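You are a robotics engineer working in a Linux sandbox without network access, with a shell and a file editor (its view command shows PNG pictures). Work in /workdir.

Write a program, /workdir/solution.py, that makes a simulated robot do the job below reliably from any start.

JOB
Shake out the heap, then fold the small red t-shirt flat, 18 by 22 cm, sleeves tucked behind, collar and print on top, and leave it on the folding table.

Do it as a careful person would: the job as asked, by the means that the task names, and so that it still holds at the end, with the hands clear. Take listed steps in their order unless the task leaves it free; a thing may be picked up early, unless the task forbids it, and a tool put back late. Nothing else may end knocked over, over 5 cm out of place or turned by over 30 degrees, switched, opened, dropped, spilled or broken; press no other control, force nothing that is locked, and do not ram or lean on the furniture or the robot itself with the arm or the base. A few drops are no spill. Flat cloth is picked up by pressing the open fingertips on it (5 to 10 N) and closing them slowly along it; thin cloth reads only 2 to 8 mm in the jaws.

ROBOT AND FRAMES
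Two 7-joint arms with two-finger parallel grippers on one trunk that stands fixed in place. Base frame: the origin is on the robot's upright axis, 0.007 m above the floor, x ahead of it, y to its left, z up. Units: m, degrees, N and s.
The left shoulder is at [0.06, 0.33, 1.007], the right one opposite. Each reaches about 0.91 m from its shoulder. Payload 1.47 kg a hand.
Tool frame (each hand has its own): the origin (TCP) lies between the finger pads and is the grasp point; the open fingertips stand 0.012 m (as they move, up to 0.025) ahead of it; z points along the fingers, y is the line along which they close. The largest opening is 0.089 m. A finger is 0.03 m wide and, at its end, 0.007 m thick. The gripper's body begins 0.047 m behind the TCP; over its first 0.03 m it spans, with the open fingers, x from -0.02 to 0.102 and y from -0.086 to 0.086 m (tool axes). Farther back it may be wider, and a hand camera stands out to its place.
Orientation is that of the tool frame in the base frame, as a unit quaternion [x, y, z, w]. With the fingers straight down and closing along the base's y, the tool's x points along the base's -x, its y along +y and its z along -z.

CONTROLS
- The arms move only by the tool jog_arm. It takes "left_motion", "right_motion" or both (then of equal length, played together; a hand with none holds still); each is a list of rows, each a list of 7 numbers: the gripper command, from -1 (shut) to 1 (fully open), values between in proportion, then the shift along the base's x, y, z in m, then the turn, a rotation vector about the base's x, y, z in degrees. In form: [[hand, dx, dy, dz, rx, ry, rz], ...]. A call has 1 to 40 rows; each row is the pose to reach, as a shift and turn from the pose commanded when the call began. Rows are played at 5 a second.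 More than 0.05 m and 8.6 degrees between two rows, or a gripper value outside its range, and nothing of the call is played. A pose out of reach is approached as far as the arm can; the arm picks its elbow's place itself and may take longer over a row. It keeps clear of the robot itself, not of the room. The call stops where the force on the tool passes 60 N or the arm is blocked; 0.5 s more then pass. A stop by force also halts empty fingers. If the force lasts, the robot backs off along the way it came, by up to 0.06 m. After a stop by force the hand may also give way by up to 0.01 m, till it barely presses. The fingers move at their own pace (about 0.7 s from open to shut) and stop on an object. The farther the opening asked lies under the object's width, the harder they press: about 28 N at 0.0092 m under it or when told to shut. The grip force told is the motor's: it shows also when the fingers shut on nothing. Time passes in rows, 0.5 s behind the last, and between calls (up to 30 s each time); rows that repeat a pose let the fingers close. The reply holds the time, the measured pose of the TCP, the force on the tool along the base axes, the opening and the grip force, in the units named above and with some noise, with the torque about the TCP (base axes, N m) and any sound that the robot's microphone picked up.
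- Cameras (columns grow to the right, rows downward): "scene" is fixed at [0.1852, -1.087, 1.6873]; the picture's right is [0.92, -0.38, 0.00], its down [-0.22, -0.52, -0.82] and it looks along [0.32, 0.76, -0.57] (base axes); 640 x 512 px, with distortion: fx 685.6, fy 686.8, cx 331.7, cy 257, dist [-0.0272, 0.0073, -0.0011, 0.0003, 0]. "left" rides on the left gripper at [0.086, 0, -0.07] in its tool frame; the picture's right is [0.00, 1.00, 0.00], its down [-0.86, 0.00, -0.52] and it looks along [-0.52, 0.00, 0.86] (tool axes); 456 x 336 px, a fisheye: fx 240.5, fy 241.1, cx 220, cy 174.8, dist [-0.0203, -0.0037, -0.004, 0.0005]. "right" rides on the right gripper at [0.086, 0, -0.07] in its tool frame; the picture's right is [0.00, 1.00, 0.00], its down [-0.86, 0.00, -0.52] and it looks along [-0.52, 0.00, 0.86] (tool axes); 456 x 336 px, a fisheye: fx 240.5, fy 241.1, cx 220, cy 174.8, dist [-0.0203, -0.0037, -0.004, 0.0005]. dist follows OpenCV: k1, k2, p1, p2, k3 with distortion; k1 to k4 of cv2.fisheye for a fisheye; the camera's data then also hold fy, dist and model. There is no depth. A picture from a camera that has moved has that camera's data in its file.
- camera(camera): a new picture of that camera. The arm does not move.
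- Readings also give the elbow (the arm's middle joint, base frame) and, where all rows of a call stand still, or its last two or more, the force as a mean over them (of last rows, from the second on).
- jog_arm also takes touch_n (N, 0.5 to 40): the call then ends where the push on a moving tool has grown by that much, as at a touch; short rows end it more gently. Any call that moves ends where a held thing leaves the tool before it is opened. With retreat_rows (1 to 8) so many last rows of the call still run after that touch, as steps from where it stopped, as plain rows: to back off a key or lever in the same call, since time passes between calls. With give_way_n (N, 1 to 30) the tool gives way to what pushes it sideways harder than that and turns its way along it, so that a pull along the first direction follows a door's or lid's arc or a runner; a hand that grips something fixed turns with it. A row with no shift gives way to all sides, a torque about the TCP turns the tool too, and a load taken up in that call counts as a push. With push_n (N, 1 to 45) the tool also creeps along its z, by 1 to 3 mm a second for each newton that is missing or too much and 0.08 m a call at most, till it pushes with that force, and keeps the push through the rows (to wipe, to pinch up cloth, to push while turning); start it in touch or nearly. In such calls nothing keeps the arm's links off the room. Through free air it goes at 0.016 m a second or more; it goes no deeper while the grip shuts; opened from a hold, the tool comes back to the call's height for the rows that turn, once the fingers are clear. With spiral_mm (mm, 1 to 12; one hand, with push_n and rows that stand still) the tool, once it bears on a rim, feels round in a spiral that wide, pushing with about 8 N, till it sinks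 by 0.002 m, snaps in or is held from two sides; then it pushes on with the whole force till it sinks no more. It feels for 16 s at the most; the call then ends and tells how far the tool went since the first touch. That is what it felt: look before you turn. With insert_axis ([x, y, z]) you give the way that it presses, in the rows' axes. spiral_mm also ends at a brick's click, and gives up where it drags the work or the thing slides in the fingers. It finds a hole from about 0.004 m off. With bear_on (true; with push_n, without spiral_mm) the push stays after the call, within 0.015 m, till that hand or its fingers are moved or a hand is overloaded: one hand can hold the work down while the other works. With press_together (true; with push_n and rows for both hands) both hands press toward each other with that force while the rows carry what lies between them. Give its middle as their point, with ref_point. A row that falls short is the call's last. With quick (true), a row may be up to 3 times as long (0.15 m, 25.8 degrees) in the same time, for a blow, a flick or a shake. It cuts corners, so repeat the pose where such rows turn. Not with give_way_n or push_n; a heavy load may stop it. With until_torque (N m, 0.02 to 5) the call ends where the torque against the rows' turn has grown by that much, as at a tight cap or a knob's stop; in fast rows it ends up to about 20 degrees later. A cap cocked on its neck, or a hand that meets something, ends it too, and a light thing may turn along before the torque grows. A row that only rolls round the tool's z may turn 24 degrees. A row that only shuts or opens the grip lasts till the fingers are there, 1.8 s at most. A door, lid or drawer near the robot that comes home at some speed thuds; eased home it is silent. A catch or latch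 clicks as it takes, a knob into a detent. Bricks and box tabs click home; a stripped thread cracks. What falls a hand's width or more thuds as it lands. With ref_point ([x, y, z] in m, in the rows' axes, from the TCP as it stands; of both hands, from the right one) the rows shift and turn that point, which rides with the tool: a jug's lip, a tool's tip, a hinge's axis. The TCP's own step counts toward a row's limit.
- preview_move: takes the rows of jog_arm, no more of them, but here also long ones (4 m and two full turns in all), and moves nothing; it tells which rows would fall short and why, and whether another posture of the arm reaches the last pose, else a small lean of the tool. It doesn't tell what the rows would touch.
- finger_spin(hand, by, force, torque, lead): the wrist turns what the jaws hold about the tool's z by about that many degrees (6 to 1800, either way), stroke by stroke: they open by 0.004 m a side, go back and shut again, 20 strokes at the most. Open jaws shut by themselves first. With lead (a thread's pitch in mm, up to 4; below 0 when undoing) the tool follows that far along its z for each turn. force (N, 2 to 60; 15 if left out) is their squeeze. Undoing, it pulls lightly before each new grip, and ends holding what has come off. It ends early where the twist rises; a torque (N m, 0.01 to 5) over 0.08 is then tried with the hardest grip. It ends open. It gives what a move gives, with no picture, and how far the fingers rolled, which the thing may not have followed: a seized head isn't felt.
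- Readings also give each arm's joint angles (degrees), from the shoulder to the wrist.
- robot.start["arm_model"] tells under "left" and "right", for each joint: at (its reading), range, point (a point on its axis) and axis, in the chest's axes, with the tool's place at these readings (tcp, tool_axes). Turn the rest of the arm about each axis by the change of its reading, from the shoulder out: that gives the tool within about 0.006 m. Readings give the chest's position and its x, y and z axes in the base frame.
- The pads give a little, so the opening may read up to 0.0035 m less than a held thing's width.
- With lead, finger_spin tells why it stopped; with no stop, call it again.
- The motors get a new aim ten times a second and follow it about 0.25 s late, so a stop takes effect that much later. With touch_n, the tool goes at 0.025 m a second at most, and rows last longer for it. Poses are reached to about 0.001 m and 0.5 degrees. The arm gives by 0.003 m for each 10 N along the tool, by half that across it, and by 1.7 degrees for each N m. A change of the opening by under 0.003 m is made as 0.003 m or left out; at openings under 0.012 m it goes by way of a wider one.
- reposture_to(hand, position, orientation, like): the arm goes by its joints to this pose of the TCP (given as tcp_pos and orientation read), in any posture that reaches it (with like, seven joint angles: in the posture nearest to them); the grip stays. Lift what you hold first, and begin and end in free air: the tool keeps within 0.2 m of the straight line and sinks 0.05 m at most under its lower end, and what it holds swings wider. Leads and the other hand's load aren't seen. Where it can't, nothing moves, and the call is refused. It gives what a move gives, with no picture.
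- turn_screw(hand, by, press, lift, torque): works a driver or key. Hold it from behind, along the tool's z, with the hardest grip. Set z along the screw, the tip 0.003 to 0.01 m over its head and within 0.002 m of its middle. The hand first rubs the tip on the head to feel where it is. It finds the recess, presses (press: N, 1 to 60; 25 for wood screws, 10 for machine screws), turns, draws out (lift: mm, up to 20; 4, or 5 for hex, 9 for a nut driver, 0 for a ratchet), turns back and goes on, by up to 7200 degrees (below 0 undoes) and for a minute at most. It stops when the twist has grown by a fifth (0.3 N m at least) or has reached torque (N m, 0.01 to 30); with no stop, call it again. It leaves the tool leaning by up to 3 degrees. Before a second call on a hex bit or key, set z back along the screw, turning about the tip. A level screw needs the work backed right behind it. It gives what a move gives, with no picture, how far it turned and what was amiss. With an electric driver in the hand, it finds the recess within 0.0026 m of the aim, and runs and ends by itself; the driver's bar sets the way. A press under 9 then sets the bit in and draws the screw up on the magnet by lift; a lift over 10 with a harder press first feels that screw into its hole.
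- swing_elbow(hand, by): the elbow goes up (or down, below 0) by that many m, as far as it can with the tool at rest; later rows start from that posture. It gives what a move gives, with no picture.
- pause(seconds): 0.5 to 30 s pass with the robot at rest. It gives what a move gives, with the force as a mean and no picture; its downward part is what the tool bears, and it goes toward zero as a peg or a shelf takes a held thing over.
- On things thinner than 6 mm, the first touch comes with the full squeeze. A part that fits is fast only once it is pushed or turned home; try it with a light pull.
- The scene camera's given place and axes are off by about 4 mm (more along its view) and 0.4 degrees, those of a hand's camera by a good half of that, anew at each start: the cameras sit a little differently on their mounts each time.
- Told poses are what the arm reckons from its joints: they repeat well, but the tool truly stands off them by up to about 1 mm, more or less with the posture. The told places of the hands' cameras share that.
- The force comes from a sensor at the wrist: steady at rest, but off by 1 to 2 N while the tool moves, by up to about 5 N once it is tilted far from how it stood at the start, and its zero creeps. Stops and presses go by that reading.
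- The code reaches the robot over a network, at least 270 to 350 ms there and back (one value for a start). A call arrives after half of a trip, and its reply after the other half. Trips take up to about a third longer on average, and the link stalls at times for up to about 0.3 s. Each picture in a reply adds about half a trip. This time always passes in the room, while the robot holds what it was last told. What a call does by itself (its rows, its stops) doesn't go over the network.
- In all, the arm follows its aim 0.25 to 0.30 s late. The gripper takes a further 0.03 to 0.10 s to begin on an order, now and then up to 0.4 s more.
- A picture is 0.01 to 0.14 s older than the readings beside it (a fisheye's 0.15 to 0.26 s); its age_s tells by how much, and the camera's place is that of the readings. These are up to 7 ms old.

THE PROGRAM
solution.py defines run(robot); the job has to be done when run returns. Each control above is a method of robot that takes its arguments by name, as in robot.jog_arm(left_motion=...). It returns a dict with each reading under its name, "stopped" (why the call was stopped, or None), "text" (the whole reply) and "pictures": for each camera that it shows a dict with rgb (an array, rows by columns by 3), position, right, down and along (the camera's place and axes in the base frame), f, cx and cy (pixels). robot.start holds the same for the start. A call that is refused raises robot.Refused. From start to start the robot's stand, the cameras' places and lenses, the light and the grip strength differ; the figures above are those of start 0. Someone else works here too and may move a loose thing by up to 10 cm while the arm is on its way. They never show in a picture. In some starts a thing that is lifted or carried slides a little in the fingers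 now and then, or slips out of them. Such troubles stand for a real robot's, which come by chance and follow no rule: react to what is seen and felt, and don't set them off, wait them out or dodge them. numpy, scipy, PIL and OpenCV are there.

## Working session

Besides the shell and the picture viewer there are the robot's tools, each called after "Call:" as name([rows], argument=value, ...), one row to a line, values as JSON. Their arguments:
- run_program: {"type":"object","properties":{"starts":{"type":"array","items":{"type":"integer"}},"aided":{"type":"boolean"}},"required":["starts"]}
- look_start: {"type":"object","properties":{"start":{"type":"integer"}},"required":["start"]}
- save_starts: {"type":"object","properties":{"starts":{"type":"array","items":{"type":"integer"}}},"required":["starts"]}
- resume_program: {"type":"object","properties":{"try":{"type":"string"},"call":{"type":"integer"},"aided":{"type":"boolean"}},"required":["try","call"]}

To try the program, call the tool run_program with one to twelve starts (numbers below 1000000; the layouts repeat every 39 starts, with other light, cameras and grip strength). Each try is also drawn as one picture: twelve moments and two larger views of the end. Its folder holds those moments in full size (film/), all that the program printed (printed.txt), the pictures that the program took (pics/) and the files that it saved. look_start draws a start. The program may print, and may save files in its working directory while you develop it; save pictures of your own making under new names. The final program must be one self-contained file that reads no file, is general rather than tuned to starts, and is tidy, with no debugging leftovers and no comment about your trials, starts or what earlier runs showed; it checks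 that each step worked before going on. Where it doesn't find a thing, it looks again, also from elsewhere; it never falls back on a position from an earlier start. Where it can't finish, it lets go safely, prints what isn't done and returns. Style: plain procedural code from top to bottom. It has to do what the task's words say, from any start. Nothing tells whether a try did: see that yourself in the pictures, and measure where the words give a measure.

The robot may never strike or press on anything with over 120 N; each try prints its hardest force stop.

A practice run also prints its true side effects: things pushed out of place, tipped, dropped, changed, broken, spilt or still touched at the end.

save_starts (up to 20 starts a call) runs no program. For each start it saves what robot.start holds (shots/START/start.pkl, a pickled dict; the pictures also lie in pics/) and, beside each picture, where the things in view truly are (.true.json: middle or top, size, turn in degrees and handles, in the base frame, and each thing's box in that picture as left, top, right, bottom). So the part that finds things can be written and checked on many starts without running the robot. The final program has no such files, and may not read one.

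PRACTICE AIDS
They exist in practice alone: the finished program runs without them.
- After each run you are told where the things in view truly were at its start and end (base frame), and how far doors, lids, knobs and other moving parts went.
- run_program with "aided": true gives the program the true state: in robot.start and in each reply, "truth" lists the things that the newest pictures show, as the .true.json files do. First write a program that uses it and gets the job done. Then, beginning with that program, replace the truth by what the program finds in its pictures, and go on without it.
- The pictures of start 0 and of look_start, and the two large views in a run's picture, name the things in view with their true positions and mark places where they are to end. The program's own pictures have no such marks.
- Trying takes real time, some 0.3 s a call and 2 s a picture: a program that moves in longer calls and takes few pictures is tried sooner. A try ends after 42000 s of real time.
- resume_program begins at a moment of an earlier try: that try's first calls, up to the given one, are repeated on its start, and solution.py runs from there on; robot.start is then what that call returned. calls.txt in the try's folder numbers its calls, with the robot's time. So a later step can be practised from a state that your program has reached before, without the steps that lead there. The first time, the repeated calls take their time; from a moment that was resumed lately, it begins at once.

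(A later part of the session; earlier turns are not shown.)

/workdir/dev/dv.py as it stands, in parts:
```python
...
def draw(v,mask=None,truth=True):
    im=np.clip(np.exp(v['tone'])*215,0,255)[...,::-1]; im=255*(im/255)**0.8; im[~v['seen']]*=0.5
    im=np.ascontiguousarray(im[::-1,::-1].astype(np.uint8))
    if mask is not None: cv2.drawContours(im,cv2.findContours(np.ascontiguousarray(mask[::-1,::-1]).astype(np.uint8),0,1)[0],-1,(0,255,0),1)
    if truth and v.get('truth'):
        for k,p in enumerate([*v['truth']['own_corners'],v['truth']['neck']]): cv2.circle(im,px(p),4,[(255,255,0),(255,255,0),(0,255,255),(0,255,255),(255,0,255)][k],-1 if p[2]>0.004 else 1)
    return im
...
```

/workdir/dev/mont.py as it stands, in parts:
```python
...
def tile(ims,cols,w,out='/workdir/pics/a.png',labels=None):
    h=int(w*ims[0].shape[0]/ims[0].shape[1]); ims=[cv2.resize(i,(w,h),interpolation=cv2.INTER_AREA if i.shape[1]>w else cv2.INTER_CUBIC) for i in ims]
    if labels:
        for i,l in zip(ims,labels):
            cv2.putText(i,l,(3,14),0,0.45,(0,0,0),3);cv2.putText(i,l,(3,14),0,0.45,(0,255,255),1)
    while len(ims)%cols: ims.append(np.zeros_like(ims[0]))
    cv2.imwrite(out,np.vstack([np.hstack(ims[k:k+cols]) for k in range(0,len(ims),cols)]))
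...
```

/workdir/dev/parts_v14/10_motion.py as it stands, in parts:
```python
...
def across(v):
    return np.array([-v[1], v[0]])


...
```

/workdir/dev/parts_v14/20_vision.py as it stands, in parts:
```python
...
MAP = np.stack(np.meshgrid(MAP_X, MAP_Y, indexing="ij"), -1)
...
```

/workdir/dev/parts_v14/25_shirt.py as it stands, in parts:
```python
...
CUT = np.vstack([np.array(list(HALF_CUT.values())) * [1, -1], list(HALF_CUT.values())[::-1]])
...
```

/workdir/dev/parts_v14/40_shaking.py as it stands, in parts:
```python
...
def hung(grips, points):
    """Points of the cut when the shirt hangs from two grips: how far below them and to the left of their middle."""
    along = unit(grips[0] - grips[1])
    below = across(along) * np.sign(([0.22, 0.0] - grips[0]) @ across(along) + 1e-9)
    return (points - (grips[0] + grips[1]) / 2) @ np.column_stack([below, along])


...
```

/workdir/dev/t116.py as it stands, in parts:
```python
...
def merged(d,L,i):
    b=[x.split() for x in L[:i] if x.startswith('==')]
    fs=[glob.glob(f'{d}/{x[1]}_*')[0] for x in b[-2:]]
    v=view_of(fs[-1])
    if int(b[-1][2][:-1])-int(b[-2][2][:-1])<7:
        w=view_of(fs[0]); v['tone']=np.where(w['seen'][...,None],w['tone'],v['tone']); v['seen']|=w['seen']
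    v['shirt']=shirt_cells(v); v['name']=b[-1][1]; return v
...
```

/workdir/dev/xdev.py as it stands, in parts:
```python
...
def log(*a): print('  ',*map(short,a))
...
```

```bash
cd /workdir/dev; cat parts/40_shaking.py
```

```text
# ---------------------------------------------------------------- shaking out

HEM_CORNERS = np.multiply(HALF_CUT["hem"], [[1, 1], [1, -1]])
OUTWARD_STROKES = {hand: np.array([-0.025, 0.035 * SIDE[hand]]) for hand in HANDS}


def shake_rows(hands, begin, stroke):
    middle = np.mean([begin[hand]["point"] for hand in hands], axis=0)
    steps = [{hand: (middle + 0.96 * (begin[hand]["point"] - middle) - drop * UP, None, None) for hand in hands}
             for drop in (stroke, 0, stroke, 0, 0)]
    return plan(together(*steps), begin, **FASTEST)


def shake(hands):
    """Jerk the hanging shirt up and down."""
    rows = first(shake_rows(hands, posture(), stroke) for stroke in (0.13, 0.08, 0.04, 0.0))
    perform(rows, "shake the shirt", quick=True)
    check_hold(hands)


def trail_rows(hand, begin):
    """Rows that hang the shirt from one hand, and rows that then draw it along the table toward the far arm."""
    held, side = begin[hand]["point"], SIDE[rig["far"]]
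    lift = at(held[:2] - 0.03 * heading(outward(hand, held)), max(held[2], 0.15))
    for half, z, toward, x in itertools.product((0.23, 0.15), (0.54, 0.45), (side, -side), (-0.07, -0.1)):
        ys = np.array([0.03 - half, 0.11 - half, half]) * toward - 0.05
        poses = [(point, relaxed(hand, point), None) for point in np.column_stack([[x] * 3, ys, [z, z - 0.09, 0.045]])]
        up = plan({hand: [(lift, None, None, 2), poses[0]]}, begin, **BRISK)
        out = up and plan({hand: poses[1:]}, up[-1], **BRISK)
        if out and shake_rows([hand], up[-1], 0.08):
            return up, out
    return None, None


def leave_drawn_out(hand, rows):
    """Let go at the end of a draw. The shirt's trailing end, which hung lowest, is the one to take next."""
    way = unit((rows[-1][hand]["point"] - rows[0][hand]["point"])[:2])
    rig.update(tried=[], draws=rig["draws"] + 1, promising=-way, thrown=None)
    let_go([hand], {hand: 0.04 * way})


def shake_by_one_hand(hand):
    up, out = trail_rows(hand, posture())
    perform(up, "lift the shirt", quick=True)
    shake([hand])
    perform(out, "draw the shirt out", quick=True)
    leave_drawn_out(hand, out)


def span_of(state):
    """The line from the right hand to the left: its middle, the way it faces and its length."""
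    left, right = state["left"]["point"][:2], state["right"]["point"][:2]
    return (left + right) / 2, wrap(bearing(left - right) - 90), np.linalg.norm(left - right)


def yaw_of(tool):
    """The side that the camera would be on if the fingers were swung straight down."""
    return np.degrees(np.arctan2(tool[1, 0] + tool[0, 1], tool[0, 0] - tool[1, 1]))


def both_hands(begin, middle, facing, gap, z):
    """Waypoints at the ends of a level line; the hands turn along with it as far as is easy."""
    step = {}
    for hand in HANDS:
        point = at(middle + SIDE[hand] * gap / 2 * heading(facing + 90), z)
        yaw = yaw_of(begin[hand]["tool"]) + facing - span_of(begin)[1]
        yaw = outward(hand, point) + np.clip(wrap(yaw - outward(hand, point)), -75, 75)
        step[hand] = point, relaxed(hand, point, yaw), None
    return step


def stretch_rows(begin, gap):
    middle, facing, _ = span_of(begin)
    return plan(together(both_hands(begin, middle, facing, gap, begin["left"]["point"][2])), begin, step=0.01)


def hoist_rows(begin):
    """Rows that lift two pinches and turn the shirt to hang along the table's front, with room to stretch it."""
    middle, facing, gap = span_of(begin)
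    goals = (-0.11, -0.06), (-0.14, -0.02), (-0.13, -0.1), (-0.2, -0.06), (-0.08, -0.14)
    for lead, goal in itertools.product((0.0, 0.2), goals):
        steps = [both_hands(begin, middle + max(share, lead) * (goal - middle), (1 - share) * facing, gap,
                            0.13 + 0.3 * share ** 0.6) for share in np.linspace(0, 1, 3 + int(abs(facing) / 25))]
        rows = plan(together(*steps), begin, **BRISK)
        if rows and stretch_rows(rows[-1], 0.52):
            return rows
    return None


def stretch():
    """Draw the hands apart until the cloth between them is just taut."""
    perform(first(stretch_rows(posture(), gap) for gap in (0.52, 0.48, 0.42)), "stretch the shirt", touch_n=3)
    check_hold(HANDS)


def fling_rows(begin, site, depth, backswing):
    """Rows to the start of a swing, the swing that throws the shirt out and lays it down, and the way that it flies.

    The site tells where the hands end, how they face, that way, and how far they travel against it in coming down."""
    (end, facing, way, travel), gap = site, span_of(begin)[2] - 0.008
    ahead = np.minimum([0.24] * 6 + [0.23, 0.17, 0.11, 0.06, 0], travel)
    ahead[:3] -= backswing * np.array([1, 1, 0.55])
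    heights = 0.04 + np.array([0.39, 0.41, 0.38, 0.32, 0.43, 0.36, 0.22, 0.11, 0.05, 0.01, 0]) * min(1, depth / 0.38)
    steps = [both_hands(begin, end + x * way, facing, gap, z) for x, z in zip(ahead, heights)]
    outset = both_hands(begin, end + (travel - 0.4 * backswing) * way, facing, gap, heights[0])
    ready = plan(together(outset), begin, **BRISK)
    swing = ready and plan(together(*steps), ready[-1], **FASTEST)
    return (ready, swing, way) if swing and len(swing) == len(steps) else None


def awkwardness(places):
    """How far these places lie beyond where the hands can pinch: over the table's end or by the towel warmer."""
    beyond = np.maximum(-0.31 - places[:, 1], places[:, 1] - np.interp(places[:, 0], [-0.1, 0], [0.2, 0.12]))
    return 100 * (beyond.clip(0) ** 2).sum()


def forward_sites(gap, depth, xs, wanted):
    """Sites for a throw toward the wall, best first. The `wanted` points should land where they are easy to pinch."""
    half, sites = np.array([0, gap / 2]), []
    for x, y, travel in itertools.product(xs, np.arange(-0.2, 0.08, 0.01), np.arange(0, 0.25, 0.02)):
        end, top = np.array([x, y]), min(depth + 0.09, 0.47)
        if all(np.linalg.norm(at(end + [travel, 0] + SIDE[hand] * half, top) - shoulder(hand)) < 0.89 for hand in HANDS):
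            cost = awkwardness(end + np.vstack([wanted, half, -half])) - travel - 0.7 * x - 0.1 * SIDE[rig["far"]] * y
            sites.append((cost, end, 0, heading(0), travel))
    return [site[1:] for site in sorted(sites, key=lambda site: site[0])]


def sideways_sites():
    """Sites for a throw by the hem along the table, toward the near arm; first those that leave the least hanging over."""
    side, sites = SIDE[rig["far"]], []
    for slant, x, y, travel in itertools.product(range(0, 21, 5), (0.02, 0, -0.02), (0.17, 0.19, 0.21), (0.24, 0.2)):
        facing, cost = side * (90 - slant), 0.0045 * slant - x + 0.3 * y - travel
        sites.append((cost, np.array([x, side * y - 0.07]), facing, -heading(facing), travel))
    return [site[1:] for site in sorted(sites, key=lambda site: site[0])]


def hung(grips, points):
    """Points of the cut when the shirt hangs from two grips: how far below them and to the left of their middle."""
    along = unit(grips[0] - grips[1])
    below = across(along) * np.sign(([0.22, 0.0] - grips[0]) @ across(along) + 1e-9)
    return (points - (grips[0] + grips[1]) / 2) @ np.column_stack([below, along])


def slide_rows(shift):
    """Rows that shift both hands just over the table, with the shirt's edge between them."""
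    begin = posture()
    middle, facing, gap = span_of(begin)
    steps = [both_hands(begin, middle + share * shift, facing, gap, 0.042) for share in (0.5, 1)]
    return plan(together(*steps), begin, margin=0.004)


def make_sure_it_landed():
    """If none of the thrown shirt is seen beyond the hands, draw it further onto the table, lest it slide off."""
    x, landed = span_of(posture())[0][0], np.zeros_like(ON_TABLE)
    for camera in ("scene", *HANDS):
        landed |= shirt_cells(photograph(camera)) & ON_TABLE & (MAP[..., 0] > x + 0.06)
        if area_of(landed) > 0.012:
            return
    log("short landing", area_of(landed))
    inward = np.arange(-0.06 - x, 0.02, -0.02)
    if len(inward):
        perform(first(slide_rows(shift * heading(0)) for shift in inward), "get the shirt onto the table")


def thrown_lie(grips, way):
    """How the shirt would lie if it were spread out this way from the hands, which hold these points of the cut."""
    middle, facing, _ = span_of(posture())
    face_up = ([0.22, 0.0] - grips[0]) @ across(grips[0] - grips[1]) * (way @ heading(facing)) > 0
    left, right = grips * [1, -1 if face_up else 1]
    angle = facing + 90 - bearing(left - right)
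    return {"hem": middle - spun((left + right) / 2, angle), "angle": angle, "size": 1.0, "face_up": face_up}


def shake_by_both_hands(grips, may_keep):
    """Lift, stretch and shake the pinched shirt and throw it out flat; `grips` are the held points of the cut, if known.

    A shirt thrown by unknown or opposite corners lands doubled; then the far hand may keep its hold for the next throw."""
    perform(hoist_rows(posture()), "lift the shirt", quick=True)
    check_hold(HANDS)
    stretch()
    shake(HANDS)
    stretch()
    gap = span_of(posture())[2]
    known = grips is not None and abs(np.linalg.norm(grips[0] - grips[1]) - gap) < 0.08
    by_hem = known and grips[:, 0].min() < 0.12
    by_edge = hung(grips, CUT)[:, 0].min() > -0.07 if known else gap < 0.39
    by_sleeves = not by_hem and not by_edge and (known or not may_keep)
    to_front = by_edge or by_sleeves and gets_ahead()
    last = by_hem and by_edge and not thrown_lie(grips, heading(0))["face_up"]
    if known:
        depth, wanted = max(hung(grips, CUT)[:, 0].max(), 0.27), hung(grips, CUT if last else HEM_CORNERS)
    else:
        depth, wanted = np.interp(gap, [0.38, 0.46], [0.38, 0.29]), [(0.25, 0.2), (0.25, -0.2)]
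    sites = forward_sites(gap, depth, (-0.125, -0.14) if to_front else (-0.115,), wanted)
    throws = [(site, backswing) for some in (sites[:12], sites[12:]) for backswing in (0.22, 0.14, 0.05) for site in some]
    if by_hem and by_edge and grips[:, 0].max() < 0.12 and not last and not gets_ahead():
        throws = [(site, 0.22) for site in sideways_sites()] + throws  # thrown behind the hands, it lands on its face
    ready, swing, way = first(fling_rows(posture(), site, depth, backswing) for site, backswing in throws) or [None] * 3
    perform(ready, "carry the shirt", quick=True)
    perform(swing, "lay the shirt out", quick=True)
    log("laid", gap, known, last, span_of(swing[3])[0] - span_of(swing[-1])[0], span_of(swing[-1])[:2])
    rows = to_front and slide_rows(-0.03 * way)
    if rows:
        perform(rows, "draw the shirt smooth")
    if way[0] > 0.5:
        make_sure_it_landed()
    rig.update(draws=0, smoothed=[], promising=np.array([-0.3, SIDE[rig["far"]]] if last else [1.0, 0.0]),
               thrown=thrown_lie(grips, way) if known and by_edge else None)
    strokes = {hand: OUTWARD_STROKES[hand] @ [way, heading(span_of(posture())[1] + 90)] for hand in HANDS}
    let_go([rig["near"]] if may_keep and (not known or by_hem and gap > 0.46) else HANDS, strokes)


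def put_down(shaking):
    """After a setback: open the hands. A shirt that is being shaken is drawn out along the table first."""
    keeper = first(hand for hand in (rig["near"], rig["far"]) if shaking and holds(hand) and tcp_of(hand)[2] > 0.08)
    others = [hand for hand in HANDS if hand != keeper and rig["grip"][hand] < 0.9]
    if others:
        play(leaving_rows(others))
    if keeper:
        rows = first(route({OTHER[keeper]: pose}) for pose in parking_poses(OTHER[keeper]))
        if rows:
            play(rows, quick=True)
        up, out = trail_rows(keeper, posture())
        if up:
            play(up + out, quick=True)
            return leave_drawn_out(keeper, out)
        low = at(np.clip(tcp_of(keeper)[:2], (-0.08, -0.2), (0.1, 0.05)), 0.06)
        rows = plan({keeper: [(low, relaxed(keeper, low), None)]}, margin=0.0)
        if rows:
            play(rows, quick=True)
        play(leaving_rows([keeper]))


def crowding(left, right):
    """0 where both hands can pinch at these points with ease, up to 1 where they hardly can, more where not."""
    shares = np.linspace(0, 1, 12)[:, None]
    arms = [point + shares * (shoulder(hand)[:2] - point) for hand, point in zip(HANDS, (left, right))]
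    reach = max(np.linalg.norm(arm[0] - arm[-1]) for arm in arms)
    apart = np.linalg.norm(arms[0][:, None] - arms[1], axis=2)
    passing = min(apart[-1].min(), apart[:, -1].min())
    warmer = np.linalg.norm(np.maximum([0.05, 0.21] - np.vstack(arms), 0), axis=1).min()
    crossed = abs(wrap(bearing(left - right) - 90 + rig["yaw"]))
    return max(0, (reach - 0.82) / 0.05, (0.15 - apart.min()) / 0.16, (0.21 - passing) / 0.09, (0.12 - warmer) / 0.05,
               (crossed - 70) / 50)


def far_reach(x, aside):
    """How far it is from the far shoulder to a place of a thrown shirt, `aside` of its middle toward the far arm."""
    return np.linalg.norm([x, SIDE[rig["far"]] * aside - 0.07] - shoulder(rig["far"])[:2])


def gets_ahead():
    """Whether the far hand reaches well beyond the table's front, so that a throw toward the wall can be a long one."""
    return far_reach(0.12, 0.155) < 0.86


def throws_needed(grips):
    """About how many throws have to follow one by these grips, until the shirt lies flat on its face.

    It lands so when each hand holds the hem's corner of its own side, when thrown sideways by the other corners, or when
    thrown by the near hand's side. Other throws are of use if they put a corner of the hem where the far hand gets it."""
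    side = SIDE[rig["far"]]
    (far_at_hem, near_at_hem), (far_y, near_y) = (grips[:, 0] < 0.12)[::int(side)], side * grips[::int(side), 1]
    crossing = np.interp(far_reach(-0.125, -0.16), [0.78, 0.82, 0.86, 0.92], [0, 0.8, 1.3, 3])
    own, other = (0, 1.1 + crossing) if gets_ahead() else (0.6 + 0.5 * crossing, 0)
    if far_at_hem and near_at_hem:
        off = np.linalg.norm(HEM_CORNERS[:, None] - grips, axis=2).min(0).max()
        return min(4 * off, 0.6) + (own if far_y > near_y else other)
    if not far_at_hem and not near_at_hem:
        if abs(far_y - near_y) < 0.36:
            return 4.2
        return (1.1 if gets_ahead() else 2.7) + min(own if far_y > near_y else other, 1.5 if gets_ahead() else 0.4)
    if far_y * near_y < 0.015:
        return 2.9 if far_at_hem else 4.0 + 0.4 * crossing
    overhang = -6 * hung(grips, CUT)[:, 0].min()
    if far_at_hem:
        return overhang + (1.4 + own if far_y > 0 else 0.75)
    return overhang + crossing + (0.8 if far_y > 0 else 1.3 + other)


def corner_spots(view, lie):
    """Places to pinch at the corners of the lying shirt, with the point of the cut there and a measure of doubt.

    What the far hand still holds is among them, and is surer than any new pinch."""
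    spots, mirror = [], [1, -1 if lie["face_up"] else 1]
    for corner, inward, bend in corners_of(view["shirt"]):
        grip = on_cut(lie, corner)
        near = np.linalg.norm(lie["rim"] - corner, axis=1) < 0.05
        doubt = 0.4 * (1 - lie["match"][near].mean()) + 4 * min(SPREAD[0].query(grip)[0], 0.1) if lie["sure"] else 0
        depth = np.interp(bend, [45, 65], [0.018, 0.009]) if lie["sure"] or not rig["draws"] else 0.018
        point = np.maximum(corner + depth * inward, SAFELY_ON)
        if view["shirt"][cell_of(point)]:
            spots.append({"point": point, "closing": bearing(inward), "opening": 0.04, "held": False,
                          "grip": on_cut(lie, point) * mirror, "doubt": doubt + max(0, 1 - bend / 70)})
    if holds(rig["far"]):
        point = tcp_of(rig["far"])[:2]
        grip = on_cut(lie, point) * mirror
        for corner in HEM_CORNERS:
            grip = 0.96 * corner if np.linalg.norm(grip - corner) < 0.11 else grip
        spots = [spot for spot in spots if np.linalg.norm(spot["point"] - point) > 0.17]
        spots.append({"point": point, "held": True, "grip": grip, "doubt": -0.8})
    return spots


def making_way(begin, spot):
    """Rows that carry the near hand's pinch round to where it lets the far hand take and lift its spot."""
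    near, far = rig["near"], rig["far"]
    held = begin[near]["point"][:2]
    start = bearing(held - spot["point"])
    radius = np.clip(0.85 * np.linalg.norm(held - spot["point"]), 0.22, 0.3)
    for angle in sorted(SIDE[near] * np.array([-20, 10, 40, 70, 95]), key=lambda angle: abs(angle - start)):
        arc = [at(spot["point"] + radius * heading(angle), 0.11) for angle in np.linspace(start, angle, 4)[1:]]
        if arc[-1][1] > RIGHT - 0.08 and crowding(**{near: arc[-1][:2], far: spot["point"]}) < 0.6:
            rows = plan({near: [(at(held - 0.01 * heading(outward(near, held)), 0.07), None, None)]
                         + [(point, relaxed(near, point), None) for point in arc]}, begin, step=0.06, swing=20)
            if rows and (hoist_rows(rows[-1]) if spot["held"] else approach({far: spot}, hoist_rows, rows[-1], tries=4)):
                return rows
    return None


def pinch_pair(view, pair):
    """Pinch two corners, at once or one after the other; False, with nothing moved, if neither can be done."""
    near, far, closing = rig["near"], rig["far"], bearing(pair["left"]["point"] - pair["right"]["point"])
    pair = {hand: {**pair[hand], "closing": closing} for hand in HANDS}
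    free = {hand: spot for hand, spot in pair.items() if not spot["held"]}
    way = crowding(pair["left"]["point"], pair["right"]["point"]) < 1 and approach(free, hoist_rows)
    if way:
        pinch(view, free, way)
        return True
    way = approach({near: pair[near]}, lambda state: making_way(state, pair[far]), tries=2)
    if way:
        pinch(view, {near: pair[near]}, way)
        perform(making_way(posture(), pair[far]), "make way for the other hand", quick=True)
        if far in free:
            pinch(view, {far: pair[far]}, approach({far: pair[far]}, hoist_rows))
    return bool(way)


def passing_rows(begin, goal):
    """Rows that carry the near hand's pinch round the towel warmer and set it down."""
    near, held = rig["near"], begin[rig["near"]]["point"][:2]
    lift = at(held - 0.02 * heading(outward(near, held)), 0.08)
    ways = ([np.array([x, 0.08, 0.12]), at(goal - [0, 0.05], 0.09), at(goal, 0.04)] for x in (-0.02, -0.07))
    return first(plan({near: [(lift, None, None, 2)] + [(point, relaxed(near, point), None) for point in way]}, begin,
                      step=0.06, swing=20) for way in ways)


def pass_corner(view, pair):
    """Like pinch_pair, for a hem at the back: the near hand first lays the far hand's corner down beside the shirt."""
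    near, far = rig["near"], rig["far"]
    goal = np.array([-0.1, max(MAP[view["shirt"]][:, 1].max() + 0.05, 0.22)])
    way = approach({near: pair[far]}, lambda state: passing_rows(state, goal), tries=4)
    log("pass", goal, bool(way) or rig["why"])
    if not way:
        return False
    pinch(view, {near: pair[far]}, way)
    perform(passing_rows(posture(), goal), "pass a corner over", quick=True)
    let_go([near], {near: np.array([-0.01, 0.04])})
    view = look(0)
    spots = corner_spots(view, {**recognise(view), "sure": False})
    passed = min(spots, key=lambda spot: np.linalg.norm(spot["point"] - goal), default=None)
    others = [spot for spot in spots if 0.2 < np.linalg.norm(spot["point"] - passed["point"]) < 0.36]
    rearmost = max(others, key=lambda spot: spot["point"][0] - 0.1 * spot["doubt"], default=None)
    if not rearmost or not pinch_pair(view, {far: passed, near: rearmost}):
        raise Hindered("lost track of the hem")
    return True


def pair_cost(left, right, sure):
    """The lower, the sooner a throw by these two spots leads to the shirt lying flat; infinite if it is of no use.

    Of a shirt whose cut can't be made out, the ends of a long draw are worth a throw, and so is a corner that has
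    fallen forward from between two such ends."""
    apart = np.linalg.norm(left["point"] - right["point"])
    cost = left["doubt"] + right["doubt"] + 0.4 * min(1, crowding(left["point"], right["point"]))
    if sure and apart > 0.17:
        grips = np.array([left["grip"], right["grip"]])
        repeats = sum(np.abs(grips - earlier).max() < 0.08 for earlier in rig["tried"][-4:])
        return cost + throws_needed(grips) + 0.3 * repeats ** 2
    if rig["draws"] and apart > max(0.43 - 0.06 * rig["draws"], 0.25):
        return cost - 4 * apart
    held, free = (left, right) if left["held"] else (right, left)
    forward = free["point"][0] - held["point"][0]
    if held["held"] and forward > 0.1 + 0.25 * free["doubt"] and free["doubt"] < 0.25 and 0.18 < apart < 0.45:
        return cost + 5 - 2 * forward
    return np.inf


def draw_cost(spot, middle, sure):
    """The like for drawing the shirt out by one spot, which then ends up in the far hand."""
    if sure and spot["grip"][0] < 0.06:
        suits = (SIDE[rig["far"]] * spot["grip"][1] > 0) == gets_ahead()
        return spot["doubt"] + (3.7 if suits else 4.5) - 0.15 * len(rig["tried"])
    return spot["doubt"] + 5.6 - 4 * (spot["point"] - middle) @ rig["promising"]


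def shake_out(view, lie):
    """One round of shaking, by the most promising corners that the hands can take.

    A shapeless shirt is hung from one corner and drawn out long; after that it is thrown by two corners."""
    near, far, spots = rig["near"], rig["far"], corner_spots(view, lie)
    middle = MAP[view["shirt"]].mean(0)
    options = [(draw_cost(spot, middle, lie["sure"]), [spot]) for spot in spots if not spot["held"]]
    pairs = itertools.product(*[[spot for spot in spots if (hand == far if spot["held"] else pinch_tools(hand, spot))]
                                for hand in HANDS])
    options += [(pair_cost(left, right, lie["sure"]), [left, right]) for left, right in pairs]
    hem = [spot for corner in HEM_CORNERS for spot in spots
           if np.linalg.norm(spot["grip"] - corner) < 0.03 and spot["point"][0] > 0.03]
    if lie["sure"] and len(hem) == 2 and far == "left":  # only on the left does the table go on beside the shirt
        hem = min(hem, hem[::-1], key=lambda pair: pair_cost(*pair, True))
        options.append((pair_cost(*hem, True) + 0.9, hem))
    options.sort(key=lambda option: option[0] + rig["luck"].random() * (0.1 + 0.5 * rig["setbacks"]))
    for cost, chosen in options:
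        if cost == np.inf or holds(far) and (cost > options[0][0] + 0.8 or not any(spot["held"] for spot in chosen)):
            break
        if len(chosen) == 2:
            pair = dict(zip(HANDS, chosen))
            grips = np.array([spot["grip"] for spot in chosen]) if lie["sure"] else None
            log("pair", cost, chosen[0]["point"], chosen[1]["point"], grips, "held" * bool(holds(far)))
            if pinch_pair(view, pair) or chosen is hem and pass_corner(view, pair):
                rig["tried"] += [grips] * lie["sure"]
                return shake_by_both_hands(grips, not any(spot["held"] for spot in chosen))
        else:
            way = approach({near: chosen[0]}, lambda state: trail_rows(near, state)[1], tries=4)
            log("single", cost, chosen[0]["point"], bool(way))
            if way:
                pinch(view, {near: chosen[0]}, way)
                return shake_by_one_hand(near)
    if not holds(far):
        raise Hindered("found no corner of the shirt within reach")
    return let_go([far], OUTWARD_STROKES)
```

```bash
cd /workdir/dev; cat > t117.py <<'E'
"""all throws meant to land face down: state after landing and after tugs"""
from t116 import *
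STAND={**dict.fromkeys((0,1,4,8,9,12,14,15,19,21,25,26,28,30,34,35,37,38),'A'),**dict.fromkeys((3,5,6,10,13,16,18,22,23,24,27,31,32,33,36),'B'),**dict.fromkeys((7,20,29),'C'),**dict.fromkeys((2,11,17),'D')}
rows=[]
for d in sorted(sum([glob.glob(f'../runs/{p}_start*') for p in sys.argv[2:]],[])):
    n=int(d.split('start')[-1]); L=[x.strip() for x in open(d+'/log.txt').read().split('\n')]
    for i,l in enumerate(L):
        if not l.startswith('laid') or l.split()[2]!='True': continue
        g=np.array(eval(re.search(r'(\[\[.*\]\])',[x for x in L[:i] if x.startswith('pair')][-1])[1]))
        facing=float(l.split()[-1][:-1]); side=abs(facing)>45
        if hung(g,CUT)[:,0].min()<-0.07: continue
        up=([0.22,0]-g[0])@across(g[0]-g[1])*(-1 if side else 1)>0
        if up or g[:,0].min()>0.12: continue
        kind='sideways' if side else 'forward' if g[:,0].max()<0.12 else 'side'
        js=[]
        for j in range(i+1,len(L)):
            if L[j].startswith('lie '): js.append(j)
            if L[j].startswith(('pair','single','tracked')): break
        if not js: continue
        two=[]
        for j in (js[0],js[-1]):
            v=merged(d,L,j); c=px(MAP[v['shirt']].mean(0)); two.append(cv2.getRectSubPix(draw(v,None),(290,290),tuple(map(float,c))))
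        rows.append((kind,STAND[n%39],f"{d[9:11]}.{n}{v['name']} {len(js)-1}t",np.hstack(two)))
rows=[r for r in sorted(rows,key=lambda r:r[:2]) if r[0] in sys.argv[1].split(',')]
tile([r[3] for r in rows],5,380,labels=[' '.join(r[:3]) for r in rows])
E
python3 t117.py sideways,side 030 031 033
```

```text
(no output)
```

View /workdir/pics/a.png

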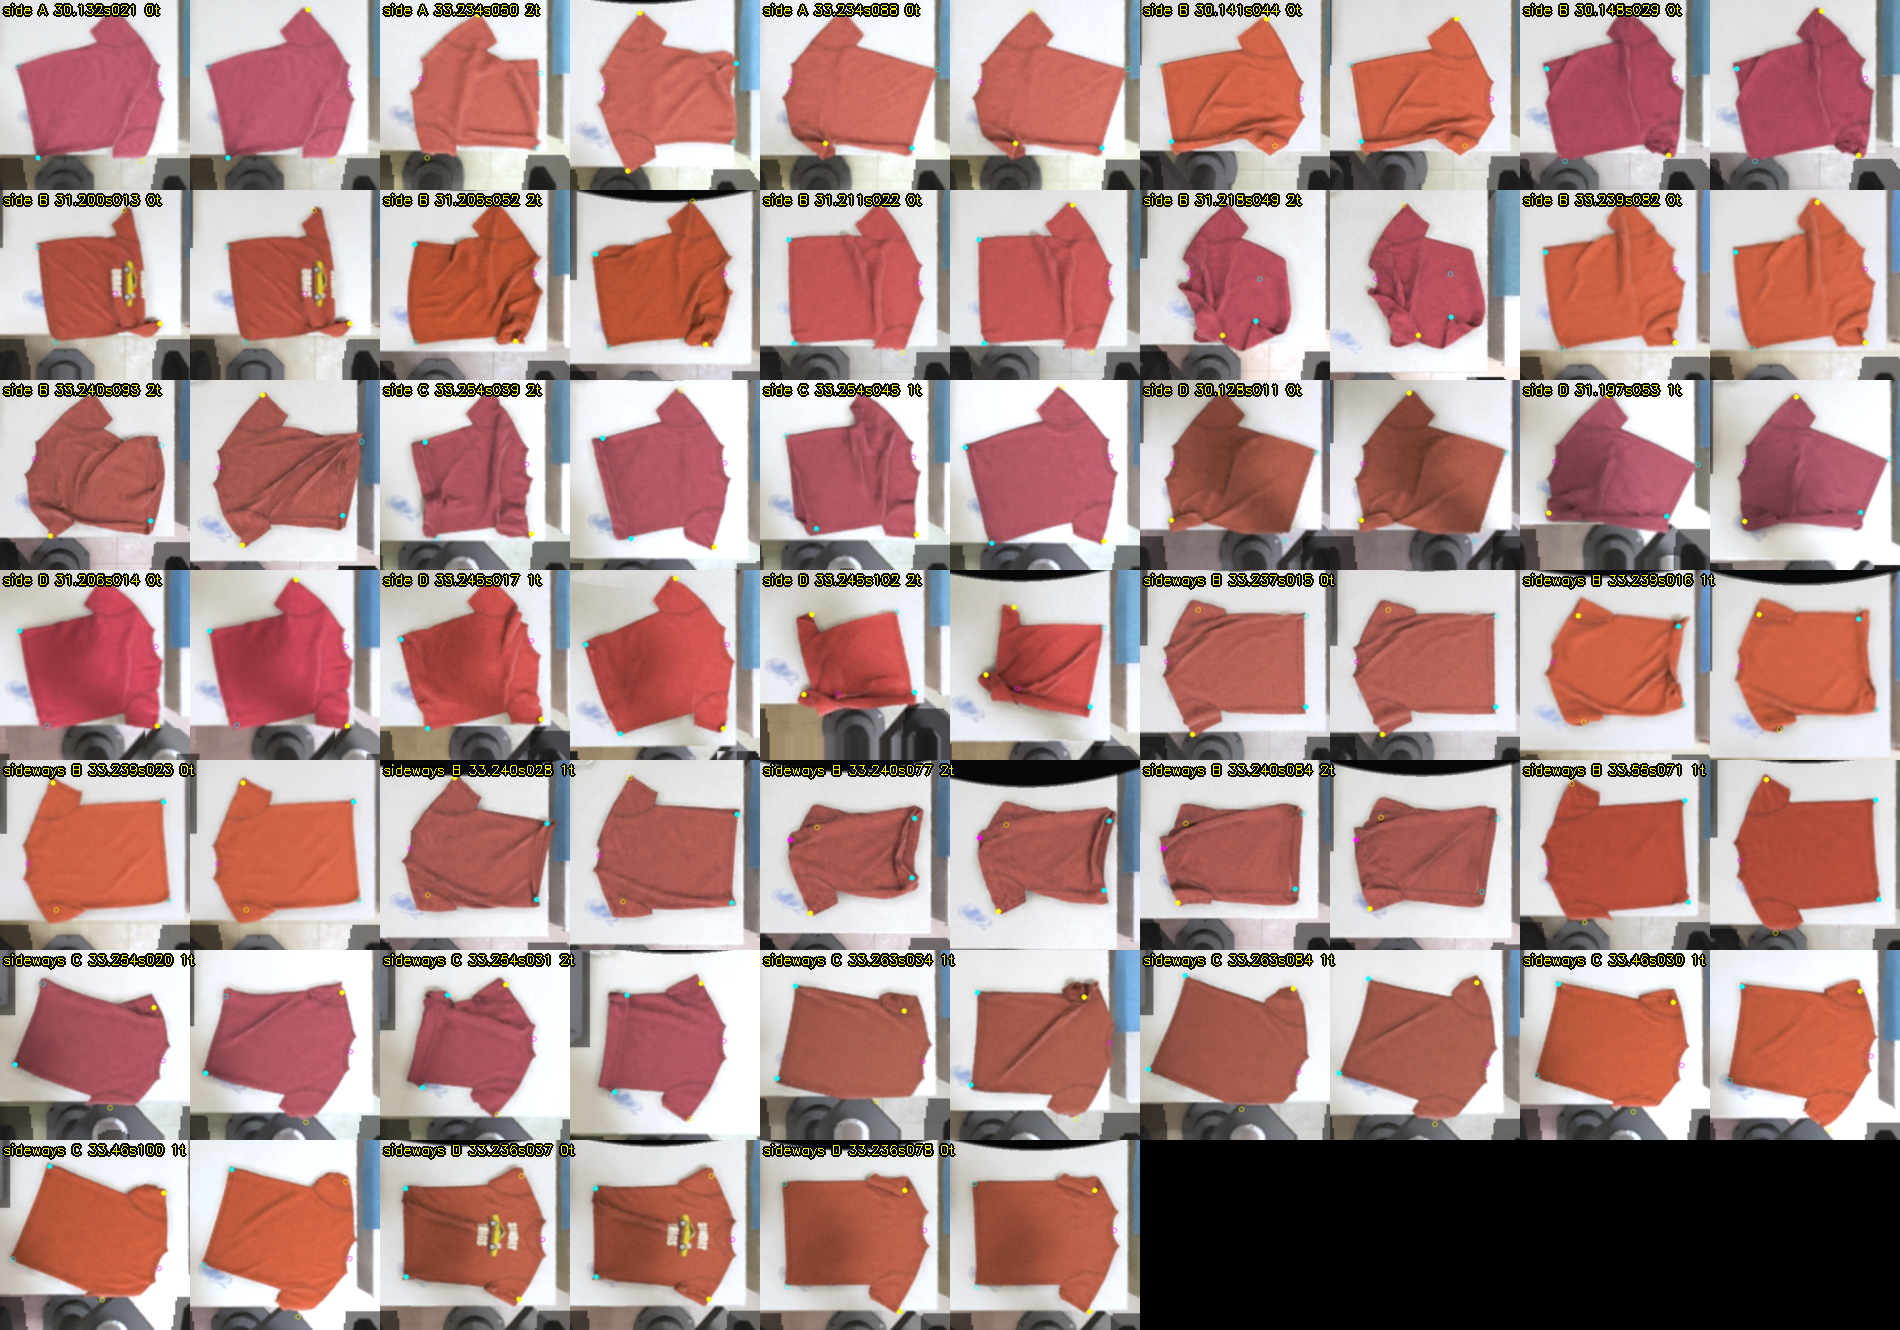

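```bash
cd /workdir/dev; python3 t117.py forward 030 031 033; cat t98.py t100.py t108.py
```

```text
"""sleeve folds: what was done and where the crease came"""
from tops import *
def stand(n):
    n%=39
    return 'C' if n in(7,20,29) else 'D' if n in(2,11,17) else 'B' if n in(3,5,6,10,13,16,18,22,23,24,27,31,32,33,36) else 'A'
R=[]
for d in sorted(sum([glob.glob(f'../runs/{p}_start*') for p in sys.argv[1:]],[])):
    n=int(d.split('start')[-1]); L=open(d+'/log.txt').read().split('\n')
    try: J=jogs(d)
    except Exception: continue
    for i,l in enumerate(L):
        if not(l.strip().startswith('carry') and l.endswith('True') and l.count(':(')==1 and 'None None' not in l): continue
        b=[x.split() for x in L[:i] if x.startswith('==')][-1]; a=[x.split() for x in L[i:] if x.startswith('==')]
        if not a: continue
        a=a[0]; m=re.search(r'hem:(\[.*?\]) angle:(\S+) size:([\d.]+)',[x for x in L[:i] if 'tracked' in x][-1]); lie=dict(hem=np.array(eval(m[1])),angle=float(m[2]),size=float(m[3]))
        h=l.split('{')[1].split(':')[0]
        f0,f1=[glob.glob(f'{d}/{x[1]}_*')[0] for x in(b,a)]
        v0=view_of(f0); t0=rig['now']['t']; r0=outline(shirt_cells(v0)); v1=view_of(f1); t1=rig['now']['t']; r1=outline(shirt_cells(v1))
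        K=[k for k,(_,kw,e) in enumerate(J) if t0<e['t']<t1 and 'push_n' in kw]
        if not K or J[K[-1]][2][h+'_gripper_width']<0.001: continue
        k=K[-1]
        def st(b): return to_table(b[h+'_tcp_pos']),rig['axes'].T@Rotation.from_quat(b[h+'_orientation']).as_matrix(),b[h+'_gripper_width']*1000
        def path(k): return to_table(J[k][0][h+'_tcp_pos'])+np.array(J[k][1][h+'_motion'])[:,1:4]@rig['axes']
        R.append(dict(d=d,n=n,stand=stand(n),h=h,lie=lie,f0=f0,f1=f1,r0=r0,r1=r1,T0=v0['truth'],T1=v1['truth'],s0=st(J[k][2]),s1=st(J[k+1][2]),path=path(k+1),out=path(k+2)))
pickle.dump(R,open('folds.pk','wb')); print(len(R))
from dv import *
R=pickle.load(open('folds.pk','rb')); X=[];Y=[];N=[]
for r in R:
    lie=r['lie']; p0,M0,w0=r['s0']; p1,M1,w1=r['s1']
    ahead=max(0.0, 0.0225*np.linalg.norm(M0[:2,2])+0.015*M0[2,2]); c=p0[:2]+ahead*unit(M0[:2,2])
    al,as_=measured(lie,c)
    if al<0.2 or r['T0']['lies_open']<0.58: continue
    side=np.sign(as_); out=heading(lie['angle']+90*side); up=heading(lie['angle'])
    n0,n1=r['T0']['neck'][:2],r['T1']['neck'][:2]
    A=(r['r1']-n1)@up; S=(r['r1']-n1)@out
    cr=np.mean([S[abs(A+x)<0.008].max() for x in(0.04,0.08,0.12)])
    trav=-((p1+0.02*M1[:,2])-(p0+0.02*M0[:,2]))[:2]@out
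    o=r['out']; stroke=-(o[min(3,len(o)-1)]-p1)[:2]@out
    X.append(dict(pin=(c-n0)@out,tr=trav,l0=M0[:2,2]@out,l1=M1[:2,2]@out,ask=abs(M0[:2,1]@up),w=w0/10,first=float(r['T0']['lies_open']>0.8),stroke=stroke,al=al,tilt=1+M0[2,2],cam=M0[:2,0]@out,B=float(r['h']=='left'),side=side,toward=heading(0)@heading(0)*0+(side*SIDE[r['h']]),nk=(n1-n0)@out,neckoff=side*measured(lie,n0)[1]))
    Y.append(cr); N.append(f"{r['d'][9:11]}.{r['n']}{r['stand']}")
Y=np.array(Y); col=lambda k:np.array([x[k] for x in X])
def fit(keys,y=Y,show=True):
    A=np.column_stack([np.ones(len(Y))]+[col(k) for k in keys]); b=np.linalg.lstsq(A,y,rcond=None)[0]; e=y-A@b; H=np.diag(A@np.linalg.pinv(A)); loo=np.sqrt(np.mean((e/(1-H))**2))
    if show: print(f'loo {1000*loo:.1f}',f'{b[0]:.4f}',*[f'{k} {v:.4f}' for k,v in zip(keys,b[1:])])
    return loo,e
if __name__=='__main__':
    print(len(Y),'first: mean',Y[col('first')>0].mean().round(3),Y[col('first')>0].std().round(3),'second',Y[col('first')==0].mean().round(3),Y[col('first')==0].std().round(3))
    for f in(1,0): print('neck off lie',f,col('neckoff')[col('first')==f].mean().round(4),col('neckoff')[col('first')==f].std().round(4),'nk',col('nk')[col('first')==f].mean().round(4))
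    keys=['pin','tr']; fit(keys)
    for _ in range(6):
        k=min((k for k in X[0] if k not in keys+['nk','neckoff']),key=lambda k:fit(keys+[k],show=False)[0]); keys.append(k); fit(keys)
from t100 import *
for f in(1,0):
    m=col('first')==f
    print(f,m.sum(),*[f"{k} {col(k)[m].mean():.3f}±{col(k)[m].std():.3f}" for k in('pin','tr','ask','stroke')],'Y',Y[m].mean().round(3))
o=np.argsort(col('pin'))
for i in o:
    x=X[i]
    if x['first']: print(N[i].ljust(9),f"pin{1000*x['pin']:4.0f} tr{1000*x['tr']:4.0f} ask{x['ask']:.1f} mid{1000*(x['pin']-x['tr']/2):4.0f} Y{1000*Y[i]:4.0f} noff{1000*x['neckoff']:4.0f} al{1000*x['al']:4.0f} side{x['side']:+.0f}")
```

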